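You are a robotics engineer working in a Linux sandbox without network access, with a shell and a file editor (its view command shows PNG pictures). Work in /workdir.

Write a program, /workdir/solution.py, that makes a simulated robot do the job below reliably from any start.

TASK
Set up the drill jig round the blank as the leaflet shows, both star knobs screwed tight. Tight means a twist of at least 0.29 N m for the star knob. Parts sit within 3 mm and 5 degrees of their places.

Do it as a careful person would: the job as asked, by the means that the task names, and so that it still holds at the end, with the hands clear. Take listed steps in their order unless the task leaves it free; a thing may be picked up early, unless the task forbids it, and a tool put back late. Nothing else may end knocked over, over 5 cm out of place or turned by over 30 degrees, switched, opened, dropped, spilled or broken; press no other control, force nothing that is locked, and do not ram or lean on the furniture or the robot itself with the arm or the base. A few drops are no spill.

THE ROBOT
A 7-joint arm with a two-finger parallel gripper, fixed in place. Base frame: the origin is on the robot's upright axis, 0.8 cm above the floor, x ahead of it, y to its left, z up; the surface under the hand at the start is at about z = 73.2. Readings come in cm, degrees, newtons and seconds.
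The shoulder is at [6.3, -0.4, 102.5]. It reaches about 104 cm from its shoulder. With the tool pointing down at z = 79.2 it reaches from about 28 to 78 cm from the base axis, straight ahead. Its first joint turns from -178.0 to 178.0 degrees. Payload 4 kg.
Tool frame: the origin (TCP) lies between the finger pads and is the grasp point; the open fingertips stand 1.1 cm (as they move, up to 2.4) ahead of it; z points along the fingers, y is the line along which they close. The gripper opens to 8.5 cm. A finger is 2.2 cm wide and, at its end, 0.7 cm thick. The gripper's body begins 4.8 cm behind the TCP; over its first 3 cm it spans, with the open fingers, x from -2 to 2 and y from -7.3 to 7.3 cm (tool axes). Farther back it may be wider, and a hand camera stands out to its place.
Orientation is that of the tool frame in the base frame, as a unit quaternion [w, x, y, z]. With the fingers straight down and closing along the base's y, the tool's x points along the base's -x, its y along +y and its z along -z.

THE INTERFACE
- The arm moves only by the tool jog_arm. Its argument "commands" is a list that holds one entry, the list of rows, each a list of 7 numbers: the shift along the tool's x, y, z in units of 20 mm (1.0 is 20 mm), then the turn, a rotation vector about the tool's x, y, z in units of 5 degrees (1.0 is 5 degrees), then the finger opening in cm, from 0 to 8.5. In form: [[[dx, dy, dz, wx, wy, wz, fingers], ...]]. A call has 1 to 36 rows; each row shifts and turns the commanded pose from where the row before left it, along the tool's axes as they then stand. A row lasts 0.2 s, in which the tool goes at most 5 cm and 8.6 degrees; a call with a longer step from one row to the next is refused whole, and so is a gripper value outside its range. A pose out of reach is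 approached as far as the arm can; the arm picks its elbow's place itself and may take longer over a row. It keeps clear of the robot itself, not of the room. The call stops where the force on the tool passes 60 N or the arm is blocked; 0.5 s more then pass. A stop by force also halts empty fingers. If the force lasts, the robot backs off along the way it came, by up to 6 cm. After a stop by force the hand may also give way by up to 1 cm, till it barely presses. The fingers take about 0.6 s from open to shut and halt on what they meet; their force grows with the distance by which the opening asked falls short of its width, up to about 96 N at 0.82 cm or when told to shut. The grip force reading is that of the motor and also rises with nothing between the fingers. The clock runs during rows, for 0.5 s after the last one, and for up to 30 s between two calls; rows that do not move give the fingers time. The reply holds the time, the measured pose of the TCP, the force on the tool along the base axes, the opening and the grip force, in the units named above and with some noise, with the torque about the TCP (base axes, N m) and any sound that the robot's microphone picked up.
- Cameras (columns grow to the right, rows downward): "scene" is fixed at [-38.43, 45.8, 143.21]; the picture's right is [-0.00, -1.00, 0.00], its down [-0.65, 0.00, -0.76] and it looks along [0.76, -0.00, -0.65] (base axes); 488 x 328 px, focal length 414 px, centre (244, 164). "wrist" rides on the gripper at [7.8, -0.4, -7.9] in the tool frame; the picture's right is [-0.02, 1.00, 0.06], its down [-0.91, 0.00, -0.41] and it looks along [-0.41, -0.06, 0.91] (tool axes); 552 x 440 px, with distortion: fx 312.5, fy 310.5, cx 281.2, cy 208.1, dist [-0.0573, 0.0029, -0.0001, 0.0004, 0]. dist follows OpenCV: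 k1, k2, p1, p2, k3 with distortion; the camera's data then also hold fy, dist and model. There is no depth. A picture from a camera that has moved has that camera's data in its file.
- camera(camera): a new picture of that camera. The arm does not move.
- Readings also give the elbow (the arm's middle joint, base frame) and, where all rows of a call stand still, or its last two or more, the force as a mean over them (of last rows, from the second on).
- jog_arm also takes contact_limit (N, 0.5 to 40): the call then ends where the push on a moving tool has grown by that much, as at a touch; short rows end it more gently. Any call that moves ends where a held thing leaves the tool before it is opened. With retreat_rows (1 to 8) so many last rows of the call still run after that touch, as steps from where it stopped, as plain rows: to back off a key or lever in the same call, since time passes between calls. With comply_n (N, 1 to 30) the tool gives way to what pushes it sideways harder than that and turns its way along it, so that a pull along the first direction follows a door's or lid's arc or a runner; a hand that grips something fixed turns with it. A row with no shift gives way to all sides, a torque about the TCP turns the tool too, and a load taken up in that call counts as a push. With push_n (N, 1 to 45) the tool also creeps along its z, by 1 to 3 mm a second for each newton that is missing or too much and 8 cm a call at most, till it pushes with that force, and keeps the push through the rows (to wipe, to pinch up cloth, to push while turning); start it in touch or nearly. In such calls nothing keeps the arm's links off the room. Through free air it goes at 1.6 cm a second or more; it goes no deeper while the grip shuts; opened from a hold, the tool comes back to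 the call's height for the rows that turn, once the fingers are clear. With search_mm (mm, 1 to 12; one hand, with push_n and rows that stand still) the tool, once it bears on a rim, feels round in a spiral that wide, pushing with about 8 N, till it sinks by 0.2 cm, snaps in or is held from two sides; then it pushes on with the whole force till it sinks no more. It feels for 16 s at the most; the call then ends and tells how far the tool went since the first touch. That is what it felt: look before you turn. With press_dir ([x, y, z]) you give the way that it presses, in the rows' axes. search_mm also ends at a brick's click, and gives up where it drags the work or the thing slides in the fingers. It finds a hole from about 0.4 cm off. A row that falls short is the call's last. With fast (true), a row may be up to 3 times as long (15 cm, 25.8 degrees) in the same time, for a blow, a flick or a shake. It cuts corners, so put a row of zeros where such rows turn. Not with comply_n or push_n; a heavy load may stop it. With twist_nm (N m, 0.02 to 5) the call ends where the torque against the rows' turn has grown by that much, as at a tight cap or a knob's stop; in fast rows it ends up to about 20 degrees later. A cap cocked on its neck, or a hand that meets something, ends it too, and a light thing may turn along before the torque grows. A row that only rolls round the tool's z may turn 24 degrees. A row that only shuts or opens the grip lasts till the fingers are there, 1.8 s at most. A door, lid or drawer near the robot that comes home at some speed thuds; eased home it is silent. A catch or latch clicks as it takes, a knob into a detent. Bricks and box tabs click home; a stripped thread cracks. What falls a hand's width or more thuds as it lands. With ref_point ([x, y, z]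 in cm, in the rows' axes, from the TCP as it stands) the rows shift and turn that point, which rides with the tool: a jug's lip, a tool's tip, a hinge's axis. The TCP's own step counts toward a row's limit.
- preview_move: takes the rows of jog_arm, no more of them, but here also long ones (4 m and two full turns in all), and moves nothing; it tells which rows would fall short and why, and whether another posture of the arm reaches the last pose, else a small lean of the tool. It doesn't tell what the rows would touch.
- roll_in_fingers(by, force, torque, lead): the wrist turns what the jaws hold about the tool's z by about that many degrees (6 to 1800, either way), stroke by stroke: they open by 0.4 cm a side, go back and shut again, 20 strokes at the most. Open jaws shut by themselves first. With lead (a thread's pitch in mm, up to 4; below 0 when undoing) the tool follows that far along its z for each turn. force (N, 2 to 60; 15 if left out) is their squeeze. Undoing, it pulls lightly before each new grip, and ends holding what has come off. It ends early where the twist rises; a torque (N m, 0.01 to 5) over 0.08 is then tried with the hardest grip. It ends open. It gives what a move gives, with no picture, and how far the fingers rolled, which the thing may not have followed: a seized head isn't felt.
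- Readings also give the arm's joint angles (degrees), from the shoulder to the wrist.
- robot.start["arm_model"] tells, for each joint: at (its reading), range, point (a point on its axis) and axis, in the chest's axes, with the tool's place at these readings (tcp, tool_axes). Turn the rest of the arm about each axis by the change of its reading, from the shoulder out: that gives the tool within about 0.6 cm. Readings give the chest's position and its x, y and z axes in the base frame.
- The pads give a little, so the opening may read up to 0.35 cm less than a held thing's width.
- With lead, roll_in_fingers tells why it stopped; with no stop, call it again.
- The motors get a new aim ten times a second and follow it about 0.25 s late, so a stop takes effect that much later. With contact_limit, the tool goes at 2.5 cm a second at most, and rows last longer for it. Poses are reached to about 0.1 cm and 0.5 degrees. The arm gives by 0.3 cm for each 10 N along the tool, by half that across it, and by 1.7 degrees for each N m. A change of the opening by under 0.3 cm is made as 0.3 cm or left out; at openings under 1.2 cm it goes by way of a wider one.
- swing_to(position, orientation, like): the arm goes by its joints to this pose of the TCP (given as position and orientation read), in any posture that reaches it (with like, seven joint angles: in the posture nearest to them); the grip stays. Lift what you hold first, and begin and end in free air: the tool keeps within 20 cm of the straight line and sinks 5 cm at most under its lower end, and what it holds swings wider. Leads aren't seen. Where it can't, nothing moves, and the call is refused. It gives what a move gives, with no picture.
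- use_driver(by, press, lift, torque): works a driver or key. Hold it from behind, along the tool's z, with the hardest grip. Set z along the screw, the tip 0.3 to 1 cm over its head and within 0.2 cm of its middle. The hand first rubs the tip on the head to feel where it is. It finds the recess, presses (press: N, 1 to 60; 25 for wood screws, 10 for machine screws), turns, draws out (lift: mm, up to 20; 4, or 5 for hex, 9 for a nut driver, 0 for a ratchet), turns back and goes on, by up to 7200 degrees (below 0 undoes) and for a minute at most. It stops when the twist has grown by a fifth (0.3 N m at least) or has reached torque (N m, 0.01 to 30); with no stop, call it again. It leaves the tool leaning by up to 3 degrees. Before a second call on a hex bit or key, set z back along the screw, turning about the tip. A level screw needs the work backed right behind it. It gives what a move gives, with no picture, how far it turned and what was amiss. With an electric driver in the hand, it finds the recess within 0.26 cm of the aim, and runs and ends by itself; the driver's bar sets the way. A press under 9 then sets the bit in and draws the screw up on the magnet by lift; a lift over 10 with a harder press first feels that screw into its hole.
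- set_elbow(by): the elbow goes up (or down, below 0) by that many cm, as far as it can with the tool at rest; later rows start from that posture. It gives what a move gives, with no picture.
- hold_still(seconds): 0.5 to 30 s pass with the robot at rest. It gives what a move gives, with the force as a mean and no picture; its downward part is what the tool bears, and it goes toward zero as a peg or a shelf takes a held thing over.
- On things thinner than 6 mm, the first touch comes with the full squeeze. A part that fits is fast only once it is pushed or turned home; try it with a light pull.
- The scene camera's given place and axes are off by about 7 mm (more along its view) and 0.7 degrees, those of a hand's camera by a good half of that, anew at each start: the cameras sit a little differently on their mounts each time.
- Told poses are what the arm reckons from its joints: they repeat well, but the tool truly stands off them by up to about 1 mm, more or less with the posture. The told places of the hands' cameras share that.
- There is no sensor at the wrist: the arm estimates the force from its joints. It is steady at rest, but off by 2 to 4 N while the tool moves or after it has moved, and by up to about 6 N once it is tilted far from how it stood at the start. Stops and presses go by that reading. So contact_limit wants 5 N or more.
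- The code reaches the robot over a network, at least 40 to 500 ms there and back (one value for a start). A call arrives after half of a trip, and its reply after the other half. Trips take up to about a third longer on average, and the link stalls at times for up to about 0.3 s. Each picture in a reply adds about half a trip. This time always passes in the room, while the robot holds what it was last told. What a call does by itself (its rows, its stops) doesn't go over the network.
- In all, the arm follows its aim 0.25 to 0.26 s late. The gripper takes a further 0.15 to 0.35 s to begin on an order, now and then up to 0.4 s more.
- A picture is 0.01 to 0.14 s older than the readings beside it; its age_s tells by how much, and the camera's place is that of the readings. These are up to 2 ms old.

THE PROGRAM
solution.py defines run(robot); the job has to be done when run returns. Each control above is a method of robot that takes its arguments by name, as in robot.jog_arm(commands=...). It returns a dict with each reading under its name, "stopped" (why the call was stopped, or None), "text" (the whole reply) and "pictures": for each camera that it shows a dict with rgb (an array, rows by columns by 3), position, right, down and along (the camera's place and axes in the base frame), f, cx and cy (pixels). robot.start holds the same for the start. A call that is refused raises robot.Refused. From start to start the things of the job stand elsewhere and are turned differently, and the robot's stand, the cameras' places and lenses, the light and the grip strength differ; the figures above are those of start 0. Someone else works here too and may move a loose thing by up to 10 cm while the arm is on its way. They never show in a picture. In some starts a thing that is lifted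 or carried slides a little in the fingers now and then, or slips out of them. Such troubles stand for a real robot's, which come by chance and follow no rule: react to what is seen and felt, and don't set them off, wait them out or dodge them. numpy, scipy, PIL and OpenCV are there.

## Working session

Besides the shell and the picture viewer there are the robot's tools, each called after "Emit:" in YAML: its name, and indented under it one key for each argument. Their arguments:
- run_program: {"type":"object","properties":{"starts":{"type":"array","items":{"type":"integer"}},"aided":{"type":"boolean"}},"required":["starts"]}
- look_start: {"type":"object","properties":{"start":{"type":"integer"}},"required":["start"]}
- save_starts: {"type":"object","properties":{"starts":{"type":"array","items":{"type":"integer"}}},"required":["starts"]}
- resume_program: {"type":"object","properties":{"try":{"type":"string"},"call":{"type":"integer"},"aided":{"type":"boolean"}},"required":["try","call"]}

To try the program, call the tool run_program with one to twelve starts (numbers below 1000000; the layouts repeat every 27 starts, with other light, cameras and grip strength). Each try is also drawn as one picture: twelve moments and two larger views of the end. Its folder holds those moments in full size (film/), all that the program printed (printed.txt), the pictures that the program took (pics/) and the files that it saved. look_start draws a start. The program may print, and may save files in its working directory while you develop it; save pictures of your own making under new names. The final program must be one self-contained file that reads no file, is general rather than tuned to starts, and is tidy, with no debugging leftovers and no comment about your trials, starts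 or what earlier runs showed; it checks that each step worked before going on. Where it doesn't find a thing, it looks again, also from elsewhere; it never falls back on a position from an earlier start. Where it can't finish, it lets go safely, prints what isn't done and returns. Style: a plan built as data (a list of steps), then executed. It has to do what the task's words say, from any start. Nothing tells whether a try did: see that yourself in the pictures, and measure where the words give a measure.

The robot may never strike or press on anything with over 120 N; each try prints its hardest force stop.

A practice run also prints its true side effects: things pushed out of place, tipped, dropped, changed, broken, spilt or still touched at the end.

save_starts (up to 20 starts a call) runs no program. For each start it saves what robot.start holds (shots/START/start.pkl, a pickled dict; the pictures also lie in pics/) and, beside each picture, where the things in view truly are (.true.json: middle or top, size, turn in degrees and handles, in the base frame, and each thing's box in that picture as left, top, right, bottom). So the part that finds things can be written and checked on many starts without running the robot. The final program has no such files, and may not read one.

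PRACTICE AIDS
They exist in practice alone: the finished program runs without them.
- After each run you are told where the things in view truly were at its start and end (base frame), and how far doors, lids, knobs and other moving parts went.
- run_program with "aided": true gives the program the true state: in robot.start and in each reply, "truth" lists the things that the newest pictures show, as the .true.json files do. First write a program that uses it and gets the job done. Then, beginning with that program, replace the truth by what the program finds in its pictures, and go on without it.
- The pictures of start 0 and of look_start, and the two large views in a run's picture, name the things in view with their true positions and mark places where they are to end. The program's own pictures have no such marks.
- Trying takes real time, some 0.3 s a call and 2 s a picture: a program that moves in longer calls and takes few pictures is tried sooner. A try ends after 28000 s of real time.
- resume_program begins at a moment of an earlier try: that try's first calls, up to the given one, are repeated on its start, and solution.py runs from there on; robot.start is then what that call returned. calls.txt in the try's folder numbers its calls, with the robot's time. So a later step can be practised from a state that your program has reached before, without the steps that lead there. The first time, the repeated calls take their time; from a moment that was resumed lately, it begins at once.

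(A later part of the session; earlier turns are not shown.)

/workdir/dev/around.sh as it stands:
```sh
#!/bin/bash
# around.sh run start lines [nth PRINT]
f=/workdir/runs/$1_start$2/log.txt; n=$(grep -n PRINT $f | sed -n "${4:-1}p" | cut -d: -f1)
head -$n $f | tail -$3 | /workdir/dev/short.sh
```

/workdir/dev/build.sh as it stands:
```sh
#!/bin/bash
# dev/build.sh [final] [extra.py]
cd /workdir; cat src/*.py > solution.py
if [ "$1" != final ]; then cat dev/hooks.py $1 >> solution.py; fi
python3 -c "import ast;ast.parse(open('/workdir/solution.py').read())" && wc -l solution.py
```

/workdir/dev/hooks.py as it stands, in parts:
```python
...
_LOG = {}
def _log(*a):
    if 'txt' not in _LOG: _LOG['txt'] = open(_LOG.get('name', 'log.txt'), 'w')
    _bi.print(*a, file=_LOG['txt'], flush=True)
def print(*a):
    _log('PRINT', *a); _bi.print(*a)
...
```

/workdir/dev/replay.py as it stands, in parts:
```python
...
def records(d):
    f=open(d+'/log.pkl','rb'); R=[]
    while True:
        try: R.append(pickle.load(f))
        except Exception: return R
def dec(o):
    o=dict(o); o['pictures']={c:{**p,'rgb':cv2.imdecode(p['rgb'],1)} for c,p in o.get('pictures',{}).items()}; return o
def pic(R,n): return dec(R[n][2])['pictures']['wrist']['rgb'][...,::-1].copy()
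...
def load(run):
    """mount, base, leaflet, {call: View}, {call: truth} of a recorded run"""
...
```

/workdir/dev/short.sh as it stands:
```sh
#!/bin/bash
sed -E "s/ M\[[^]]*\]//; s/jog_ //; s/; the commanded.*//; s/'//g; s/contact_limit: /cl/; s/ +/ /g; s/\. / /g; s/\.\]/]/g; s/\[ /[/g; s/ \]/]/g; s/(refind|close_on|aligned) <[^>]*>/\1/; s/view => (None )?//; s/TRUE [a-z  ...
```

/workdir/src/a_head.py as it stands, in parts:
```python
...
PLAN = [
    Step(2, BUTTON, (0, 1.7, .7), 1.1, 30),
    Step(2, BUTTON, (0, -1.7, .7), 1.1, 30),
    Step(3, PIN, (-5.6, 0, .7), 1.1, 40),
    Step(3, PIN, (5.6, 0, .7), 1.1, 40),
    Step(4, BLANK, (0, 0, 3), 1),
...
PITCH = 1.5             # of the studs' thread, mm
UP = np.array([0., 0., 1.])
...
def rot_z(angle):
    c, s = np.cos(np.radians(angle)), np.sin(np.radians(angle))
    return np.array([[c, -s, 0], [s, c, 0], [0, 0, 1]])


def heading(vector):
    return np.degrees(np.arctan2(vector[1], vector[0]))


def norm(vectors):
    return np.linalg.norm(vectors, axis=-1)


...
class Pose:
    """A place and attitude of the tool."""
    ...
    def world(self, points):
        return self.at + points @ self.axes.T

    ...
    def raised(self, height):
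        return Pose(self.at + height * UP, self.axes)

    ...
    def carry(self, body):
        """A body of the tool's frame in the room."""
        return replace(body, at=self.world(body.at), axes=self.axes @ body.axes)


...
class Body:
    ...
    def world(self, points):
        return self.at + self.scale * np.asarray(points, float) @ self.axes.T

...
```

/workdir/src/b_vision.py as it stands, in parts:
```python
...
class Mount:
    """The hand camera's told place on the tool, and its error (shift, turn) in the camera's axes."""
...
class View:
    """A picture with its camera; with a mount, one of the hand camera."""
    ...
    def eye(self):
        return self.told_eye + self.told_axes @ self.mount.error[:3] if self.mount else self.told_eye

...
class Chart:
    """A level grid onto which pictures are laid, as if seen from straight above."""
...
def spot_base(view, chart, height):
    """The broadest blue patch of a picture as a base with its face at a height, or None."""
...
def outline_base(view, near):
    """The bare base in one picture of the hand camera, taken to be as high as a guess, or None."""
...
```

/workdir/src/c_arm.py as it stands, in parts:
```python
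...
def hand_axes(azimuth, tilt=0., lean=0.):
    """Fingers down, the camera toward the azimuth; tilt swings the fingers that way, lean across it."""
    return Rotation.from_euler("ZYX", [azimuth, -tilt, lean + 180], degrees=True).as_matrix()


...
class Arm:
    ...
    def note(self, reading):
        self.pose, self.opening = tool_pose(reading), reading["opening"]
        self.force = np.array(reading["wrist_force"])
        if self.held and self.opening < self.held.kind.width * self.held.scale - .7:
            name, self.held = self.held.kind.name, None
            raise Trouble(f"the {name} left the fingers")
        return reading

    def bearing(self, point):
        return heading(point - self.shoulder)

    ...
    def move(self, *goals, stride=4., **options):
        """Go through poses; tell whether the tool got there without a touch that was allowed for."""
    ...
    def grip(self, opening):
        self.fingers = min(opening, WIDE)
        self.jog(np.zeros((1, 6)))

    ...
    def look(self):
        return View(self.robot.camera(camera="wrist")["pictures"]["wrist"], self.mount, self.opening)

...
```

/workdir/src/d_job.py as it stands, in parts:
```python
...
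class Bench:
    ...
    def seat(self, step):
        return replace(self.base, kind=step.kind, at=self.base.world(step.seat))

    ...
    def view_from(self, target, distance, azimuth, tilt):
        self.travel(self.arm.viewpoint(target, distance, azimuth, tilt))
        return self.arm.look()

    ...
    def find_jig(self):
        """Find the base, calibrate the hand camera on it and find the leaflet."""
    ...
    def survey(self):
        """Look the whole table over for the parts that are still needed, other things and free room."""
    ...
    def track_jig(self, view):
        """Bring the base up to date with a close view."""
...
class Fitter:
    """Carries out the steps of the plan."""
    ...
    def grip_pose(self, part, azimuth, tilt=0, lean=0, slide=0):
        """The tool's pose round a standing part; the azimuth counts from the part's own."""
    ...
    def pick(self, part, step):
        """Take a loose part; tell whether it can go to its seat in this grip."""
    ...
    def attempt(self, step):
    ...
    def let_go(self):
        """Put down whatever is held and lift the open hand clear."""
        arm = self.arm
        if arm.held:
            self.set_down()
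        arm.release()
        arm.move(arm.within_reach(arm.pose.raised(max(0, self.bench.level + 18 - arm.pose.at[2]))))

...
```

```bash
cd /workdir && python3 - <<'E'
import json
P=json.load(open('dev/pos.json'))
open('dev/hooks.py','a').write('''_POS = %s
def _which(robot):
    k = min(_POS, key=lambda k: norm(np.array(_POS[k]) - robot.start['position']))
    return int(k) if norm(np.array(_POS[k]) - robot.start['position']) < .2 else -1
'''%P)
E
cat > dev/x2.py <<'E'
def _drops(robot, wild):
    rng = np.random.default_rng(_which(robot)); f = Fitter(robot); arm, b = f.arm, f.bench
    b.find_jig(); b.survey(); fallen = []
    steps = [s for s in PLAN if not s.kind.block]; rng.shuffle(steps)
    for i, step in enumerate(steps[:11]):
        try:
            parts = [p for p in b.loose if p.kind is step.kind]
            if not parts: continue
            f.pick(parts[0], step)
            spots, room = b.room[:, :3], b.room[:, 3].copy()
            for c in fallen: room = np.minimum(room, norm((spots - c)[:, :2]) - 2)
            ok = np.abs(norm((spots - arm.shoulder)[:, :2]) - 58) < 12
            ok &= ((spots - b.leaflet.at) @ b.leaflet.axes[:, 0] < -6) | (np.abs((spots - b.leaflet.at) @ b.leaflet.axes[:, 1]) > 31)
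            spot = spots[np.argmax(np.where(ok, room + rng.uniform(0, 1.5, len(room)), -9))]
            h, tilt = (1, 4.3, 8)[i % 3], rng.uniform(0, 15)
            if wild:
                h, tilt = rng.uniform(4.3, 8), rng.uniform(25, 50)
                if i % 4 == 0: spot = b.base.world([rng.uniform(-4, 4), rng.uniform(-3, 3), 0]); h = 8; tilt = 25
            axes = hand_axes(arm.bearing(spot) + rng.uniform(-40, 40), tilt)
            pose = Pose(spot + h * UP - axes @ arm.held.at, axes); d = rot_z(rng.uniform(0, 360))[:, 0]
            b.carry(Pose(pose.at - 2 * d, axes)); arm.held = None; arm.fingers = arm.opening + 1.5
            arm.move(Pose(pose.at + 2 * d, axes), stride=1.01); arm.move(arm.pose.raised(8)); robot.hold_still(seconds=3)
            b.view_from(spot, 26, arm.bearing(spot), 20)
            T = [t for t in _LOG['truth'] if t['name'].split()[-1] == step.kind.name.split()[-1] and t['name'][0] in step.kind.name[0] + 't']
            T = [t for t in T if all(norm((p.at - t['centre'])[:2]) > 1 for p in b.loose) and all(norm(c - t['centre']) > .5 for c in fallen)]
            t = min(T, key=lambda t: norm(spot - t['centre'])) if T else None
            _log('DROP', step.kind.name, 'h%.1f t%.0f' % (h, tilt), t and 'went %.1f tilt %s z %.1f' % (norm((spot - t['centre'])[:2]), t['tilt'], t['centre'][2] - b.level))
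            if t: fallen.append(np.array(t['centre']))
        except Trouble as e:
            print(e); arm.held = None; f.let_go()
    _log('FINAL SURVEY', robot._n); b.survey(); _log('CLOSE', robot._n)
    for c in fallen:
        for side, tilt in ((-50, 5), (0, 30), (50, 5)):
            try: b.view_from(c, 22, heading(b.leaflet.axes[:, 0]) + side, tilt)
            except Trouble as e: print(e)
def _skip(robot):
    f = Fitter(robot); arm, b = f.arm, f.bench
    b.find_jig(); b.survey()
    for step in PLAN:
        for k in range(2):
            try: f.attempt(step); break
            except Trouble as e:
                print(e); f.let_go()
                if not k: b.survey()
        b.done.append(step)
    if _which(robot) in (4, 6):
        for torque in (.7, 1., 1.5):
            arm.grip(6.5); seat = b.seat(PLAN[-1]); arm.move(f.grip_pose(seat, arm.bearing(seat.at) - seat.yaw), stride=1, contact_limit=10)
            r = arm.note(robot.roll_in_fingers(by=90, force=20, torque=torque, lead=PITCH)); arm.fingers = 6.5; _log('TORQUE', torque, r['text'])
            arm.move(arm.pose.raised(4)); b.track_jig(arm.look())
    f.let_go()
def _run(robot):
    n = _which(robot)
    if n in (0, 1, 9, 12): _drops(robot, False)
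    elif n in (13, 17, 18, 19): _drops(robot, True)
    else: _skip(robot)
E
dev/build.sh dev/x2.py
```

```text
1316 solution.py
```

Emit:
run_program:
  starts: [0,1,9,13,17,18,4,6,7,14]
  aided: true

```text
start 0: the program ran to its end; ended at 466 s after 243 calls; force stops 1, the hardest at 76 N; side effects: dj bush2 on the floor; dj spacer1 on the floor; dj spacer1 was dropped, not set down; picture: runs/011_start0/film.png
truly, at the start (base frame, cm): jig base middle [42.3, 53.0, 76.7], turned -41.0 degrees; locating pin middle [69.6, 44.5, 74.8], turned -61.0 degrees; rest button middle [5.5, 62.1, 74.3], turned 57.0 degrees; locating pin middle [27.7, 57.7, 74.8], turned -15.0 degrees; rest button middle [56.0, 45.5, 74.3], turned -102.0 degrees; aluminium blank middle [15.4, 72.7, 73.8], turned 39.0 degrees; bush plate middle [36.2, 44.5, 74.9], turned 138.0 degrees; gold drill bush middle [26.8, 63.6, 74.3], turned -7.0 degrees; black drill bush middle [44.7, 30.4, 74.3], turned 65.0 degrees; black drill bush middle [49.2, 31.2, 74.3], turned 178.0 degrees; gold drill bush middle [41.7, 63.1, 74.3], turned 85.0 degrees; spacer middle [41.2, 66.6, 74.7], turned -61.0 degrees; thick washer middle [51.3, 39.3, 75.0], turned 126.0 degrees; spacer middle [19.1, 64.9, 74.7], turned -161.0 degrees; thick washer middle [55.8, 32.2, 75.0], turned -77.0 degrees; star knob middle [28.1, 69.0, 74.7], turned -165.0 degrees
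truly, at the end (base frame, cm): jig base middle [42.3, 53.0, 76.7], turned -41.0 degrees; rest button middle [5.5, 62.1, 74.3], turned 57.0 degrees; locating pin middle [22.8, 51.5, 74.8], turned 6.0 degrees; aluminium blank middle [15.4, 72.7, 73.8], turned 39.0 degrees; bush plate middle [36.2, 44.5, 74.9], turned 138.0 degrees; gold drill bush middle [24.5, 71.2, 74.2], turned 127.0 degrees; black drill bush middle [-37.4, 81.0, 0.4], turned -149.0 degrees; spacer middle [20.2, 30.8, 0.7], turned -49.0 degrees; thick washer middle [22.6, 61.0, 73.5], turned 75.0 degrees; spacer middle [33.4, 65.2, 74.7], turned -150.0 degrees; thick washer middle [27.0, 44.0, 73.5], turned -25.0 degrees; star knob middle [28.1, 69.0, 74.7], turned -165.0 degrees; star knob middle [25.0, 47.5, 74.7], turned 170.0 degrees; pin rail middle [12.5, 60.8, 73.9], turned -41.0 degrees
the arm stopped in row 7: the force on the tool passed its limit at 76 N (the readings are from after the stop); the commanded pose is now the measured one

start 1: the program ran to its end; ended at 483 s after 238 calls; force stops 2, the hardest at 60 N; side effects: dj knob1 on the floor; dj bush4 was dropped, not set down; picture: runs/011_start1/film.png
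truly, at the start (base frame, cm): jig base middle [43.3, 42.0, 78.8], turned -34.0 degrees; locating pin middle [19.6, 55.8, 76.7], turned -147.0 degrees; rest button middle [8.2, 48.9, 76.2], turned 41.0 degrees; locating pin middle [38.8, 57.4, 76.7], turned 134.0 degrees; rest button middle [43.5, 32.0, 76.2], turned -40.0 degrees; aluminium blank middle [58.7, 24.3, 75.6], turned -38.0 degrees; bush plate middle [36.6, 30.4, 76.6], turned -41.0 degrees; gold drill bush middle [67.2, 18.8, 76.2], turned -5.0 degrees; black drill bush middle [53.4, 15.8, 76.2], turned -45.0 degrees; black drill bush middle [28.6, 56.9, 76.2], turned 87.0 degrees; gold drill bush middle [25.8, 53.8, 76.2], turned 45.0 degrees; spacer middle [22.5, 63.8, 76.5], turned 45.0 degrees; thick washer middle [34.5, 61.0, 76.6], turned -44.0 degrees; spacer middle [22.1, 59.2, 76.5], turned -154.0 degrees; thick washer middle [28.0, 66.8, 76.6], turned 126.0 degrees; star knob middle [59.6, 35.8, 76.6], turned 139.0 degrees
truly, at the end (base frame, cm): jig base middle [43.3, 42.0, 78.8], turned -34.0 degrees; locating pin middle [19.6, 55.8, 76.7], turned -147.0 degrees; rest button middle [46.1, 20.8, 76.2], turned -66.0 degrees; locating pin middle [49.4, 24.5, 75.9], turned -147.0 degrees; rest button middle [47.2, 25.7, 75.8], turned 17.0 degrees; aluminium blank middle [58.7, 24.3, 75.6], turned -38.0 degrees; bush plate middle [36.6, 30.4, 76.6], turned -41.0 degrees; gold drill bush middle [67.2, 18.8, 76.2], turned -5.0 degrees; black drill bush middle [50.4, 17.3, 76.3], turned -147.0 degrees; black drill bush middle [14.4, 59.4, 76.2], turned 129.0 degrees; gold drill bush middle [26.6, 50.2, 76.0], turned 24.0 degrees; spacer middle [14.0, 46.9, 76.5], turned 123.0 degrees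; thick washer middle [34.5, 61.0, 76.6], turned -44.0 degrees; spacer middle [64.8, 27.3, 76.1], turned 52.0 degrees; thick washer middle [49.1, 18.8, 75.2], turned 76.0 degrees; star knob middle [39.7, 10.0, 2.6], turned -130.0 degrees
the rest button left the fingers
the arm stopped in row 21: the force on the tool passed its limit at 60 N (the readings are from after the stop); the commanded pose is now the measured one
the arm stopped in row 18: the force on the tool passed its limit at 60 N (the readings are from after the stop); the commanded pose is now the measured one

start 9: the program ran to its end; ended at 434 s after 200 calls; force stops 3, the hardest at 88 N; side effects: dj pin2 on the floor; dj bush1 on the floor; picture: runs/011_start9/film.png
truly, at the start (base frame, cm): jig base middle [30.0, 51.1, 78.2], turned -39.0 degrees; locating pin middle [16.4, 59.0, 76.3], turned 102.0 degrees; rest button middle [4.2, 59.5, 75.8], turned -72.0 degrees; locating pin middle [-1.7, 61.5, 76.3], turned 127.0 degrees; rest button middle [60.3, 45.8, 75.8], turned 25.0 degrees; aluminium blank middle [11.1, 61.8, 75.3], turned 66.0 degrees; bush plate middle [25.6, 40.4, 76.3], turned 148.0 degrees; gold drill bush middle [13.4, 53.0, 75.8], turned -162.0 degrees; black drill bush middle [19.4, 68.2, 75.8], turned -35.0 degrees; black drill bush middle [7.6, 75.0, 75.8], turned -54.0 degrees; gold drill bush middle [21.3, 33.7, 75.8], turned 171.0 degrees; spacer middle [13.0, 40.3, 76.1], turned 178.0 degrees; thick washer middle [41.6, 32.2, 76.3], turned -163.0 degrees; spacer middle [55.2, 30.0, 76.1], turned 90.0 degrees; thick washer middle [49.9, 31.3, 76.3], turned 178.0 degrees; star knob middle [44.8, 43.1, 76.2], turned -39.0 degrees
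truly, at the end (base frame, cm): 
the star knob is not where it was
the arm stopped in row 20: the force on the tool passed its limit at 72 N (the readings are from after the stop); the commanded pose is now the measured one
the arm stopped in row 18: the force on the tool passed its limit at 63 N (the readings are from after the stop); the commanded pose is now the measured one
the arm stopped in row 17: the force on the tool passed its limit at 88 N (the readings are from after the stop); the commanded pose is now the measured one

start 13: the program ran to its end; ended at 36 s after 21 calls; force stops 0; side effects: none; picture: runs/011_start13/film.png
truly, at the start (base frame, cm): jig base middle [59.1, 16.6, 77.9], turned -73.0 degrees; locating pin middle [48.3, 39.6, 75.9], turned 166.0 degrees; rest button middle [54.0, 29.7, 75.4], turned 4.0 degrees; locating pin middle [35.5, 38.6, 75.9], turned 156.0 degrees; rest button middle [56.4, 0.1, 75.4], turned 55.0 degrees; aluminium blank middle [61.2, -9.6, 74.8], turned 95.0 degrees; bush plate middle [45.7, 6.3, 75.9], turned 104.0 degrees; gold drill bush middle [48.2, 28.1, 75.4], turned 139.0 degrees; black drill bush middle [53.1, 40.0, 75.4], turned 173.0 degrees; black drill bush middle [68.6, -15.1, 75.4], turned -15.0 degrees; gold drill bush middle [67.6, 17.6, 75.4], turned -18.0 degrees; spacer middle [66.3, 23.9, 75.7], turned 158.0 degrees; thick washer middle [71.1, 46.9, 75.9], turned -169.0 degrees; spacer middle [59.2, 38.5, 75.7], turned 93.0 degrees; thick washer middle [62.8, 44.8, 75.9], turned 21.0 degrees; star knob middle [50.2, -12.1, 75.8], turned 94.0 degrees
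truly, at the end (base frame, cm): jig base middle [59.1, 16.6, 77.9], turned -73.0 degrees; locating pin middle [48.3, 39.6, 75.9], turned 166.0 degrees; rest button middle [54.0, 29.7, 75.4], turned 4.0 degrees; locating pin middle [35.5, 38.6, 75.9], turned 156.0 degrees; rest button middle [56.4, 0.1, 75.4], turned 55.0 degrees; aluminium blank middle [61.2, -9.6, 74.8], turned 95.0 degrees; bush plate middle [45.7, 6.3, 75.9], turned 104.0 degrees; gold drill bush middle [48.2, 28.1, 75.4], turned 139.0 degrees; black drill bush middle [53.1, 40.0, 75.4], turned 173.0 degrees; black drill bush middle [68.6, -15.1, 75.4], turned -15.0 degrees; gold drill bush middle [67.6, 17.6, 75.4], turned -18.0 degrees; spacer middle [66.3, 23.9, 75.7], turned 158.0 degrees; thick washer middle [71.1, 46.9, 75.9], turned -169.0 degrees; spacer middle [59.2, 38.5, 75.7], turned 93.0 degrees; thick washer middle [62.8, 44.8, 75.9], turned 21.0 degrees; star knob middle [50.2, -12.1, 75.8], turned 94.0 degrees
Traceback (most recent call last):
  File "solution.py", line 1255, in run
    try: _run(_Rec(robot, save))
         ~~~~^^^^^^^^^^^^^^^^^^^
  File "solution.py", line 1315, in _run
    elif n in (13, 17, 18, 19): _drops(robot, True)
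                                ~~~~~~^^^^^^^^^^^^^
  File "solution.py", line 1263, in _drops
    b.find_jig(); b.survey(); fallen = []
    ~~~~~~~~~~^^
  File "solution.py", line 1235, in g
    r = f(self, *a, **k)
  File "solution.py", line 890, in find_jig
    raise Trouble("the views of the jig base do not agree")
<run_path>.Trouble: the views of the jig base do not agree

start 17: the program ran to its end; ended at 358 s after 182 calls; force stops 0; side effects: none; picture: runs/011_start17/film.png
truly, at the start (base frame, cm): jig base middle [29.8, 50.9, 77.2], turned -32.0 degrees; locating pin middle [4.2, 76.8, 75.1], turned 136.0 degrees; rest button middle [29.3, 41.4, 74.6], turned -27.0 degrees; locating pin middle [1.3, 58.3, 75.1], turned 29.0 degrees; rest button middle [7.0, 44.6, 74.6], turned 64.0 degrees; aluminium blank middle [10.6, 67.0, 74.0], turned -38.0 degrees; bush plate middle [18.3, 38.2, 75.1], turned -28.0 degrees; gold drill bush middle [-5.3, 50.1, 74.6], turned 43.0 degrees; black drill bush middle [21.0, 66.0, 74.6], turned -135.0 degrees; black drill bush middle [55.4, 44.7, 74.6], turned -76.0 degrees; gold drill bush middle [16.0, 77.7, 74.6], turned 92.0 degrees; spacer middle [5.4, 55.2, 74.9], turned -105.0 degrees; thick washer middle [34.4, 33.9, 75.0], turned 159.0 degrees; spacer middle [14.0, 50.4, 74.9], turned 167.0 degrees; thick washer middle [41.4, 30.2, 75.0], turned 136.0 degrees; star knob middle [48.3, 44.3, 75.0], turned 134.0 degrees
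truly, at the end (base frame, cm): 
the spacer left the fingers

start 18: the program ran to its end; ended at 23 s after 13 calls; force stops 0; side effects: none; picture: runs/011_start18/film.png
truly, at the start (base frame, cm): jig base middle [43.5, 42.3, 78.0], turned -62.0 degrees; locating pin middle [17.1, 46.1, 75.9], turned 86.0 degrees; rest button middle [37.2, 58.3, 75.4], turned 68.0 degrees; locating pin middle [60.6, 29.9, 75.9], turned -53.0 degrees; rest button middle [45.6, 10.2, 75.4], turned -90.0 degrees; aluminium blank middle [27.9, 65.0, 74.8], turned -50.0 degrees; bush plate middle [27.5, 35.9, 75.8], turned 125.0 degrees; gold drill bush middle [38.6, 68.9, 75.4], turned 11.0 degrees; black drill bush middle [49.3, 48.8, 75.4], turned -166.0 degrees; black drill bush middle [27.0, 47.0, 75.4], turned 68.0 degrees; gold drill bush middle [30.1, 43.4, 75.4], turned 42.0 degrees; spacer middle [35.4, 38.7, 75.7], turned -60.0 degrees; thick washer middle [47.3, 19.1, 76.0], turned -22.0 degrees; spacer middle [21.2, 60.5, 75.7], turned 82.0 degrees; thick washer middle [53.9, 13.5, 76.0], turned -27.0 degrees; star knob middle [62.2, 21.7, 75.8], turned 21.0 degrees
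truly, at the end (base frame, cm): jig base middle [43.5, 42.3, 78.0], turned -62.0 degrees; locating pin middle [17.1, 46.1, 75.9], turned 86.0 degrees; rest button middle [37.2, 58.3, 75.4], turned 68.0 degrees; locating pin middle [60.6, 29.9, 75.9], turned -53.0 degrees; rest button middle [45.6, 10.2, 75.4], turned -90.0 degrees; aluminium blank middle [27.9, 65.0, 74.8], turned -50.0 degrees; bush plate middle [27.5, 35.9, 75.8], turned 125.0 degrees; gold drill bush middle [38.6, 68.9, 75.4], turned 11.0 degrees; black drill bush middle [49.3, 48.8, 75.4], turned -166.0 degrees; black drill bush middle [27.0, 47.0, 75.4], turned 68.0 degrees; gold drill bush middle [30.1, 43.4, 75.4], turned 42.0 degrees; spacer middle [35.4, 38.7, 75.7], turned -60.0 degrees; thick washer middle [47.3, 19.1, 76.0], turned -22.0 degrees; spacer middle [21.2, 60.5, 75.7], turned 82.0 degrees; thick washer middle [53.9, 13.5, 76.0], turned -27.0 degrees; star knob middle [62.2, 21.7, 75.8], turned 21.0 degrees
Traceback (most recent call last):
  File "solution.py", line 1255, in run
    try: _run(_Rec(robot, save))
         ~~~~^^^^^^^^^^^^^^^^^^^
  File "solution.py", line 1315, in _run
    elif n in (13, 17, 18, 19): _drops(robot, True)
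                                ~~~~~~^^^^^^^^^^^^^
  File "solution.py", line 1263, in _drops
    b.find_jig(); b.survey(); fallen = []
    ~~~~~~~~~~^^
  File "solution.py", line 1235, in g
    r = f(self, *a, **k)
  File "solution.py", line 890, in find_jig
    raise Trouble("the views of the jig base do not agree")
<run_path>.Trouble: the views of the jig base do not agree

start 4: the program ran to its end; ended at 983 s after 480 calls; force stops 0; side effects: none; picture: runs/011_start4/film.png
truly, at the start (base frame, cm): jig base middle [56.3, 22.6, 78.6], turned -79.0 degrees; locating pin middle [39.0, 28.7, 76.5], turned 47.0 degrees; rest button middle [48.9, -10.9, 76.0], turned -22.0 degrees; locating pin middle [33.2, 36.9, 76.5], turned 113.0 degrees; rest button middle [66.3, 18.7, 76.0], turned 83.0 degrees; aluminium blank middle [54.3, 0.8, 75.4], turned -97.0 degrees; bush plate middle [44.6, 17.7, 76.4], turned 88.0 degrees; gold drill bush middle [46.7, -1.7, 76.0], turned -146.0 degrees; black drill bush middle [58.8, 48.3, 76.0], turned -48.0 degrees; black drill bush middle [64.9, 25.2, 76.0], turned 37.0 degrees; gold drill bush middle [43.8, 41.8, 76.0], turned -145.0 degrees; spacer middle [61.7, 2.3, 76.3], turned 93.0 degrees; thick washer middle [56.9, 40.8, 76.4], turned -163.0 degrees; spacer middle [54.8, 54.7, 76.3], turned -102.0 degrees; thick washer middle [48.6, 38.3, 76.4], turned 10.0 degrees; star knob middle [44.5, 48.8, 76.4], turned 64.0 degrees
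truly, at the end (base frame, cm): jig base middle [56.3, 22.6, 78.6], turned -78.0 degrees; locating pin middle [39.0, 28.7, 76.5], turned 47.0 degrees; locating pin middle [33.2, 36.9, 76.5], turned 113.0 degrees; aluminium blank middle [56.2, 22.7, 78.6], turned -79.0 degrees; bush plate middle [56.3, 22.6, 79.7], turned 102.0 degrees; gold drill bush middle [57.2, 18.4, 80.7], turned -118.0 degrees; black drill bush middle [58.8, 48.3, 76.0], turned -48.0 degrees; black drill bush middle [64.9, 25.2, 76.0], turned 37.0 degrees; gold drill bush middle [43.8, 41.8, 76.0], turned -145.0 degrees; thick washer middle [56.9, 40.8, 76.4], turned -163.0 degrees; spacer middle [54.8, 54.7, 76.3], turned -102.0 degrees; thick washer middle [48.6, 38.3, 76.4], turned 10.0 degrees; star knob middle [44.5, 48.8, 76.4], turned 64.0 degrees; star knob middle [58.2, 13.3, 83.0], turned 3.0 degrees; washer pegs middle [52.7, 39.5, 75.6], turned -163.0 degrees; pin rail middle [36.8, 43.1, 75.4], turned -79.0 degrees
the fingers missed the locating pin
the fingers missed the locating pin
the fingers missed the locating pin
the fingers missed the locating pin
the spacer is not where it was
the spacer is not where it was
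the spacer is not where it was
the fingers missed the gold bush
the fingers missed the gold bush
the fingers missed the gold bush
the fingers missed the black bush
the fingers missed the black bush
the black bush is not where it was
the fingers missed the black bush
the fingers missed the washer
the washer is not where it was
the fingers missed the washer
the fingers missed the washer
the fingers missed the star knob
the star knob is not where it was
the fingers missed the star knob

start 6: the program ran to its end; ended at 251 s after 116 calls; force stops 0; side effects: dj blank is still touched; picture: runs/011_start6/film.png
truly, at the start (base frame, cm): jig base middle [37.2, 42.5, 78.5], turned 152.0 degrees; locating pin middle [4.5, 46.7, 76.5], turned -108.0 degrees; rest button middle [11.6, 51.0, 76.0], turned -157.0 degrees; locating pin middle [16.2, 66.9, 76.5], turned 129.0 degrees; rest button middle [24.8, 50.1, 76.0], turned -75.0 degrees; aluminium blank middle [21.6, 58.2, 75.4], turned -142.0 degrees; bush plate middle [27.9, 29.0, 76.5], turned 148.0 degrees; gold drill bush middle [33.9, 56.9, 76.0], turned 147.0 degrees; black drill bush middle [47.6, 16.6, 76.0], turned 177.0 degrees; black drill bush middle [17.0, 73.5, 76.0], turned -74.0 degrees; gold drill bush middle [11.8, 56.9, 76.0], turned 38.0 degrees; spacer middle [49.4, 34.0, 76.3], turned 6.0 degrees; thick washer middle [50.2, 24.4, 76.6], turned 97.0 degrees; spacer middle [16.4, 49.7, 76.3], turned -118.0 degrees; thick washer middle [53.8, 17.5, 76.6], turned -64.0 degrees; star knob middle [68.8, 37.4, 76.4], turned 170.0 degrees
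truly, at the end (base frame, cm): jig base middle [37.2, 42.5, 78.5], turned 152.0 degrees; locating pin middle [42.1, 39.8, 77.2], turned 34.0 degrees; aluminium blank middle [37.1, 42.5, 79.7], turned 152.0 degrees; bush plate middle [27.9, 29.0, 76.5], turned 148.0 degrees; gold drill bush middle [33.9, 56.9, 76.0], turned 147.0 degrees; black drill bush middle [47.6, 16.6, 76.0], turned 177.0 degrees; black drill bush middle [17.0, 73.5, 76.0], turned -74.0 degrees; gold drill bush middle [11.8, 56.9, 76.0], turned 38.0 degrees; spacer middle [49.4, 34.0, 76.3], turned 6.0 degrees; spacer middle [16.4, 49.7, 76.3], turned -118.0 degrees; thick washer middle [53.8, 17.5, 76.6], turned -64.0 degrees; plate rest middle [29.8, 29.8, 75.4], turned -34.0 degrees; drill jig leaflet middle [48.5, 62.5, 88.6], turned -37.0 degrees; washer pegs middle [51.9, 21.0, 75.8], turned -62.0 degrees; pin rail middle [7.6, 48.2, 75.5], turned -37.0 degrees
the blank does not go in

Traceback (most recent call last):
  File "solution.py", line 1255, in run
    try: _run(_Rec(robot, save))
         ~~~~^^^^^^^^^^^^^^^^^^^
  File "solution.py", line 1316, in _run
    else: _skip(robot)
          ~~~~~^^^^^^^
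  File "solution.py", line 1303, in _skip
    print(e); f.let_go()
              ~~~~~~~~^^
  File "solution.py", line 1235, in g
    r = f(self, *a, **k)
  File "solution.py", line 1162, in let_go
    self.set_down()
    ~~~~~~~~~~~~~^^
  File "solution.py", line 1235, in g
    r = f(self, *a, **k)
  File "solution.py", line 1035, in set_down
    raise Trouble(f"there is no free spot for the {held.kind.name}")
<run_path>.Trouble: there is no free spot for the blank

start 7: the program ran to its end; ended at 964 s after 299 calls; force stops 0; side effects: none; picture: runs/011_start7/film.png
truly, at the start (base frame, cm): jig base middle [53.6, 38.6, 77.5], turned -72.0 degrees; locating pin middle [37.8, 60.2, 75.5], turned -163.0 degrees; rest button middle [24.1, 45.3, 75.0], turned -134.0 degrees; locating pin middle [58.0, 24.1, 75.5], turned 4.0 degrees; rest button middle [68.8, 13.6, 75.0], turned 25.0 degrees; aluminium blank middle [36.7, 66.7, 74.5], turned -168.0 degrees; bush plate middle [42.2, 25.0, 75.7], turned 118.0 degrees; gold drill bush middle [42.3, 43.7, 75.0], turned -150.0 degrees; black drill bush middle [48.5, 68.9, 75.0], turned -81.0 degrees; black drill bush middle [42.1, 39.2, 75.0], turned -80.0 degrees; gold drill bush middle [43.0, 58.1, 75.0], turned 52.0 degrees; spacer middle [38.3, 52.5, 75.4], turned -122.0 degrees; thick washer middle [55.7, 14.8, 75.6], turned -63.0 degrees; spacer middle [49.1, 29.0, 75.4], turned -151.0 degrees; thick washer middle [60.9, 9.4, 75.6], turned 111.0 degrees; star knob middle [54.5, 2.1, 75.4], turned 42.0 degrees
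truly, at the end (base frame, cm): jig base middle [53.4, 38.5, 77.5], turned -72.0 degrees; rest button middle [54.9, 39.0, 75.7], turned -180.0 degrees; rest button middle [75.5, 19.8, 75.0], turned 20.0 degrees; aluminium blank middle [53.2, 38.4, 77.5], turned -72.0 degrees; bush plate middle [53.4, 38.5, 79.1], turned 108.0 degrees; gold drill bush middle [54.7, 34.6, 79.5], turned -162.0 degrees; black drill bush middle [53.0, 39.8, 79.5], turned -27.0 degrees; black drill bush middle [53.8, 37.2, 79.5], turned -20.0 degrees; gold drill bush middle [52.2, 42.4, 79.5], turned 4.0 degrees; thick washer middle [56.1, 30.1, 79.8], turned -37.0 degrees; spacer middle [56.1, 30.2, 77.1], turned -79.0 degrees; thick washer middle [50.6, 46.9, 79.8], turned 132.0 degrees; star knob middle [50.7, 46.9, 81.6], turned -171.0 degrees; star knob middle [56.0, 30.1, 81.6], turned 124.0 degrees; drill jig leaflet middle [70.1, 49.8, 88.0], turned -60.0 degrees; plate rest middle [40.7, 27.2, 74.5], turned -54.0 degrees
the rest button is not where it was
the rest button left the fingers
the blank left the fingers
no blank is in sight

start 14: the program ran to its end; ended at 20 s after 13 calls; force stops 0; side effects: none; picture: runs/011_start14/film.png
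truly, at the start (base frame, cm): jig base middle [36.4, 63.3, 77.5], turned -44.0 degrees; locating pin middle [21.9, 64.5, 75.6], turned 9.0 degrees; rest button middle [42.0, 43.8, 75.1], turned 91.0 degrees; locating pin middle [36.1, 36.6, 75.6], turned 163.0 degrees; rest button middle [23.6, 74.4, 75.1], turned 56.0 degrees; aluminium blank middle [14.0, 76.6, 74.6], turned -28.0 degrees; bush plate middle [27.8, 46.4, 75.8], turned 141.0 degrees; gold drill bush middle [52.3, 30.7, 75.1], turned 151.0 degrees; black drill bush middle [45.2, 35.3, 75.1], turned 62.0 degrees; black drill bush middle [11.8, 65.3, 75.1], turned -161.0 degrees; gold drill bush middle [16.3, 87.0, 75.1], turned -43.0 degrees; spacer middle [38.0, 46.5, 75.5], turned -32.0 degrees; thick washer middle [47.9, 41.6, 75.7], turned -31.0 degrees; spacer middle [57.2, 51.6, 75.5], turned -173.0 degrees; thick washer middle [54.9, 36.6, 75.7], turned 134.0 degrees; star knob middle [7.5, 70.1, 75.5], turned 88.0 degrees
truly, at the end (base frame, cm): jig base middle [36.4, 63.3, 77.5], turned -44.0 degrees; locating pin middle [21.9, 64.5, 75.6], turned 9.0 degrees; rest button middle [42.0, 43.8, 75.1], turned 91.0 degrees; locating pin middle [36.1, 36.6, 75.6], turned 163.0 degrees; rest button middle [23.6, 74.4, 75.1], turned 56.0 degrees; aluminium blank middle [14.0, 76.6, 74.6], turned -28.0 degrees; bush plate middle [27.8, 46.4, 75.8], turned 141.0 degrees; gold drill bush middle [52.3, 30.7, 75.1], turned 151.0 degrees; black drill bush middle [45.2, 35.3, 75.1], turned 62.0 degrees; black drill bush middle [11.8, 65.3, 75.1], turned -161.0 degrees; gold drill bush middle [16.3, 87.0, 75.1], turned -43.0 degrees; spacer middle [38.0, 46.5, 75.5], turned -32.0 degrees; thick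 washer middle [47.9, 41.6, 75.7], turned -31.0 degrees; spacer middle [57.2, 51.6, 75.5], turned -173.0 degrees; thick washer middle [54.9, 36.6, 75.7], turned 134.0 degrees; star knob middle [7.5, 70.1, 75.5], turned 88.0 degrees
Traceback (most recent call last):
  File "solution.py", line 1255, in run
    try: _run(_Rec(robot, save))
         ~~~~^^^^^^^^^^^^^^^^^^^
  File "solution.py", line 1316, in _run
    else: _skip(robot)
          ~~~~~^^^^^^^
  File "solution.py", line 1298, in _skip
    b.find_jig(); b.survey()
    ~~~~~~~~~~^^
  File "solution.py", line 1235, in g
    r = f(self, *a, **k)
  File "solution.py", line 890, in find_jig
    raise Trouble("the views of the jig base do not agree")
<run_path>.Trouble: the views of the jig base do not agree
```

```bash
cd /workdir; grep -h DROP runs/011_start{0,1,9,17}/log.txt | cut -c6-; grep -h find_jig runs/011_start*/log.txt | cut -c1-150; python3 - <<'E'
exec(open('/workdir/dev/replay.py').read())
ims=[]
for s in (13,18,14,4):
    R=records(f'/workdir/runs/011_start{s}'); ks=[i for i,(n,k,o) in enumerate(R) if n=='camera' and k['camera']=='wrist']
    ks=ks[-6:] if s!=4 else ks[:6]
    ims.append(np.hstack([cv2.resize(pic(R,i),None,fx=.55,fy=.55,interpolation=cv2.INTER_AREA) for i in ks]))
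cv2.imwrite('/tmp/a.png',np.vstack(ims))
E
```

```text
locating pin h1.0 t11 went 1.0 tilt 0 z 1.6
locating pin h4.3 t14 went 2.6 tilt 90 z 0.9
rest button h8.0 t11 went 4.5 tilt 180 z 1.1
spacer h1.0 t13 went 1.2 tilt 0 z 1.5
spacer h4.3 t5 went 15.5 tilt 0 z -72.5
gold bush h8.0 t10 went 11.1 tilt 75 z 1.0
star knob h1.0 t13 None
washer h4.3 t13 went 1.0 tilt 0 z 0.3
washer h8.0 t8 went 0.1 tilt 0 z 0.3
gold bush h1.0 t13 went 0.6 tilt 0 z 1.1
black bush h4.3 t9 went 109.7 tilt 90 z -72.8
washer h4.3 t7 went 1.2 tilt 0 z 0.4
gold bush h8.0 t12 went 1.8 tilt 75 z 1.2
black bush h1.0 t10 went 1.8 tilt 0 z 1.4
star knob h4.3 t6 went 44.2 tilt 62 z -72.2
spacer h8.0 t2 went 3.2 tilt 90 z 1.3
spacer h1.0 t1 went 0.9 tilt 0 z 1.7
black bush h4.3 t15 went 5.1 tilt 98 z 1.5
rest button h8.0 t9 went 4.4 tilt 69 z 1.0
locating pin h1.0 t8 went 2.0 tilt 90 z 1.1
star knob h4.3 t9 went 10.9 tilt 62 z 1.8
black bush h1.0 t14 went 1.8 tilt 90 z 1.3
gold bush h4.3 t9 went 2.1 tilt 75 z 1.0
locating pin h8.0 t4 went 50.1 tilt 90 z -73.0
gold bush h1.0 t9 went 1.7 tilt 90 z 1.1
washer h4.3 t1 went 0.1 tilt 0 z 0.3
star knob h8.0 t10 None
washer h1.0 t8 None
locating pin h4.3 t3 None
spacer h8.0 t11 None
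black bush h4.3 t9 None
star knob h8.0 t25 None
gold bush h4.5 t30 went 3.3 tilt 90 z 1.3
black bush h4.5 t30 None
star knob h8.0 t25 None
gold bush h5.7 t49 None
black bush h5.6 t45 None
rest button h4.7 t40 None
rest button h8.0 t25 None
washer h4.4 t35 None
locating pin h4.7 t47 None
  find_jig => None <jig base [42.28 53.01 73.19] y138.5 t0.0 m0.99> s0.937 [-0.32 -0.13  0.01 -0.21  0.08  0.3 ]
  find_jig => None <jig base [43.29 42.02 74.84] y145.9 t0.0 m0.98> s1.077 [-0.21  0.1   0.15  0.03  0.14  0.15]
    b.find_jig(); b.survey(); fallen = []
  File "solution.py", line 890, in find_jig
    b.find_jig(); b.survey()
  File "solution.py", line 890, in find_jig
  find_jig => None <jig base [29.84 50.86 73.25] y148.1 t0.0 m0.99> s1.054 [ 0.02  0.23  0.18  0.28 -0.19 -0.27]
    b.find_jig(); b.survey(); fallen = []
  File "solution.py", line 890, in find_jig
  find_jig => None <jig base [56.28 22.54 74.7 ] y101.4 t0.0 m0.99> s1.053 [-0.38  0.03  0.43 -0.01 -0.32 -0.11]
  find_jig => None <jig base [37.17 42.47 74.8 ] y152.0 t0.0 m0.99> s1.003 [ 0.07 -0.19 -0.29 -0.03  0.35 -0.39]
  find_jig => None <jig base [53.57 38.63 73.8 ] y108.1 t0.0 m0.99> s0.980 [ 0.07  0.02 -0.23  0.31 -0.19  0.11]
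  find_jig => None <jig base [29.96 51.07 74.56] y140.8 t0.0 m0.99> s0.981 [ 0.05  0.11  0.02 -0.19  0.3  -0.29]
```

View /tmp/a.png

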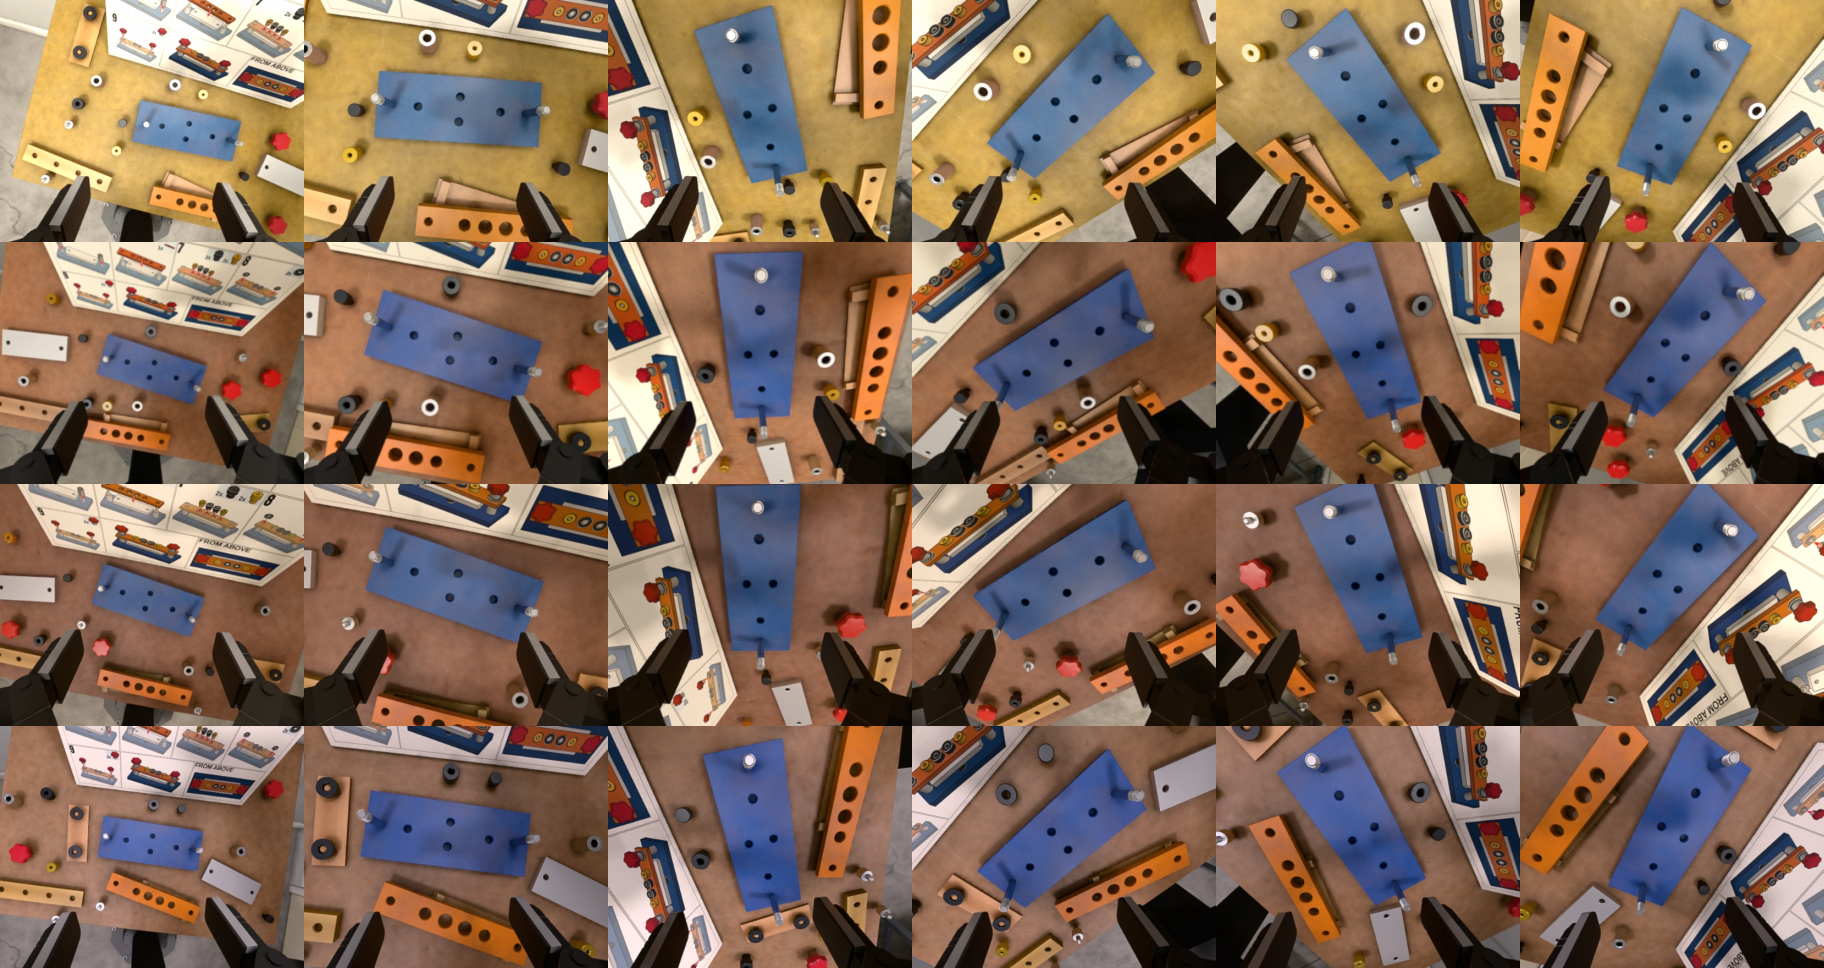

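```bash
cd /workdir && cat > dev/t20.py <<'E'
exec(open('/workdir/dev/replay.py').read())
for s in (13,18,14,4):
    R=records(f'/workdir/runs/011_start{s}'); st=dec(R[0][2]); m=Mount(st,st['pictures']['wrist'])
    ks=[i for i,(n,k,o) in enumerate(R) if n=='camera' and k['camera']=='wrist']
    b=spot_base(View(dec(R[1][2])['pictures']['scene']),Chart([6,0],np.eye(3),100,100,.3),75.8); print(s,b and b.top,ks[:12])
    for i in ks[:10 if s==13 else 6]:
        v=View(dec(R[i][2])['pictures']['wrist'],m,8.5); T=[t for t in st['truth'] if t['name']=='jig base'][0]; near=np.array([*T['centre'][:2],75.8])
        r=spot_base(v,Chart(near,np.eye(3),25,25,.15),75.8); o=outline_base(v,near)
        print('  ',i,r and (r.top,round(r.yaw),round(r.scale,2)),o and (o.top,round(o.yaw),round(o.scale,2),round(o.match,2)))
E
python3 dev/t20.py | sed 's/np.float64//g;s/array//g'; dev/around.sh 011 4 14
```

```text
13 [58.11 16.32 75.8 ] [3, 5, 7, 9, 11, 13, 15, 17, 19, 21]
   3 None None
   5 (([60.41,  7.  , 75.8 ]), 157, 0.49) None
   7 (([58.05, 19.39, 75.8 ]), 108, 0.75) (([58.86, 16.53, 75.8 ]), 107, (1.01), np.float32(1.0))
   9 None None
   11 (([59.22, 15.22, 75.8 ]), 107, 0.87) (([58.82, 16.57, 75.8 ]), 107, (1.01), np.float32(1.0))
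   13 (([56.8 , 23.26, 75.8 ]), 17, 0.39) None
   15 (([58.3, 19.6, 75.8]), 107, 0.79) None
   17 (([57.38, 21.86, 75.8 ]), 107, 0.55) None
   19 (([59.84, 13.54, 75.8 ]), 107, 0.8) None
   21 (([59.74, 14.78, 75.8 ]), 107, 0.9) (([59.3 , 16.28, 75.8 ]), 107, (1.01), np.float32(1.0))
18 [44.45 43.28 75.8 ] [3, 5, 7, 9, 11, 13]
   3 (([44.02, 41.16, 75.8 ]), 118, 0.99) (([43.53, 41.83, 75.8 ]), 118, (1.08), np.float32(1.0))
   5 (([40.36, 47.81, 75.8 ]), 118, 0.48) None
   7 (([41.74, 44.89, 75.8 ]), 118, 0.86) None
   9 (([40.46, 47.15, 75.8 ]), 119, 0.57) None
   11 (([44.64, 40.39, 75.8 ]), 118, 0.97) None
   13 (([43.95, 42.23, 75.8 ]), 118, 1.1) (([43.88, 42.43, 75.8 ]), 118, (1.1), np.float32(1.0))
14 [36.78 63.46 75.8 ] [3, 5, 7, 9, 11, 13]
   3 (([37.11, 63.14, 75.8 ]), 136, 0.88) (([36.57, 63.52, 75.8 ]), 136, (0.95), np.float32(0.99))
   5 (([35.  , 65.05, 75.8 ]), 137, 0.74) None
   7 (([35.02, 64.55, 75.8 ]), 137, 0.75) (([36.57, 62.99, 75.8 ]), 136, (0.94), np.float32(1.0))
   9 (([33.23, 66.71, 75.8 ]), 137, 0.5) None
   11 (([37.43, 62.61, 75.8 ]), 136, 0.82) (([36.32, 63.59, 75.8 ]), 136, (0.94), np.float32(1.0))
   13 (([36.1 , 63.28, 75.8 ]), 137, 0.94) (([36.07, 63.36, 75.8 ]), 136, (0.94), np.float32(1.0))
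4 [55.15 22.32 75.8 ] [3, 5, 7, 9, 11, 13, 15, 17, 19, 21, 23, 25]
   3 (([56.58, 21.89, 75.8 ]), 101, 1.08) (([56.57, 21.92, 75.8 ]), 101, (1.09), np.float32(1.0))
   5 (([56.64, 22.05, 75.8 ]), 101, 1.11) (([56.63, 22.09, 75.8 ]), 101, (1.11), np.float32(1.0))
   7 (([55.61, 23.11, 75.8 ]), 102, 1.15) (([55.63, 22.77, 75.8 ]), 101, (1.11), np.float32(1.0))
   9 (([55.83, 22.32, 75.8 ]), 101, 1.13) (([55.79, 22.13, 75.8 ]), 101, (1.12), np.float32(1.0))
   11 (([56.84, 22.02, 75.8 ]), 101, 1.13) (([56.77, 22.2 , 75.8 ]), 101, (1.11), np.float32(1.0))
   13 (([56.92, 22.55, 75.8 ]), 101, 1.14) (([56.86, 22.85, 75.8 ]), 101, (1.11), np.float32(1.0))
 56 t114 n1 g2.9 -> <[58.04 22.87 79.01] [26.13 -0 0]> F[3 -1 0] op2.92/0 
 57 t116 n3 g2.9 -> <[57.99 22.76 81.63] [26.13 0.11 -0.03]> F[1 -2 0] op2.92/0 
 58 pic 21
 track_<base [56.23 22.55 74.72] y101.4 t0.0 m0.74> ERR [-0.07 -0.05 -0.08] tilt 0 yaw -79.0
 proud #1:button => 0.03 ERR [-0.01 0 -0.06] tilt 0 yaw 50.0
attempt #2:pin
pick <pin [39.05 28.77 74.7] y13.9 t0.0 m0.87> #2:pin
 59 t120 n10 g4.2 -> <[39.21 28.72 83.2] [13.9 -0.33 0.16]> F[0 -2 -0] op4.12/0 
 60 pic 22
 refind <pin [39.08 28.76 74.7] y0.0 t0.0 m0.85> ERR [0.08 0.06 0] tilt 0 yaw 47.0
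 61 t121 n2 g3.2 -> <[39.04 28.66 82.9] [13.9 -0.2 0.26]> F[2 -0 1] op3.12/0 
 62 t123 n11 g3.2 {cl12} -> <[39.33 28.63 81.45] [13.55 -0.07 0.35]> F[-0 0 2] op3.12/0 
 63 t124 n1 g0.0 -> <[39.29 28.6 81.41] [13.55 -0.07 0.35]> F[1 -1 3] op0.00/24 
PRINT the fingers missed the pin
```

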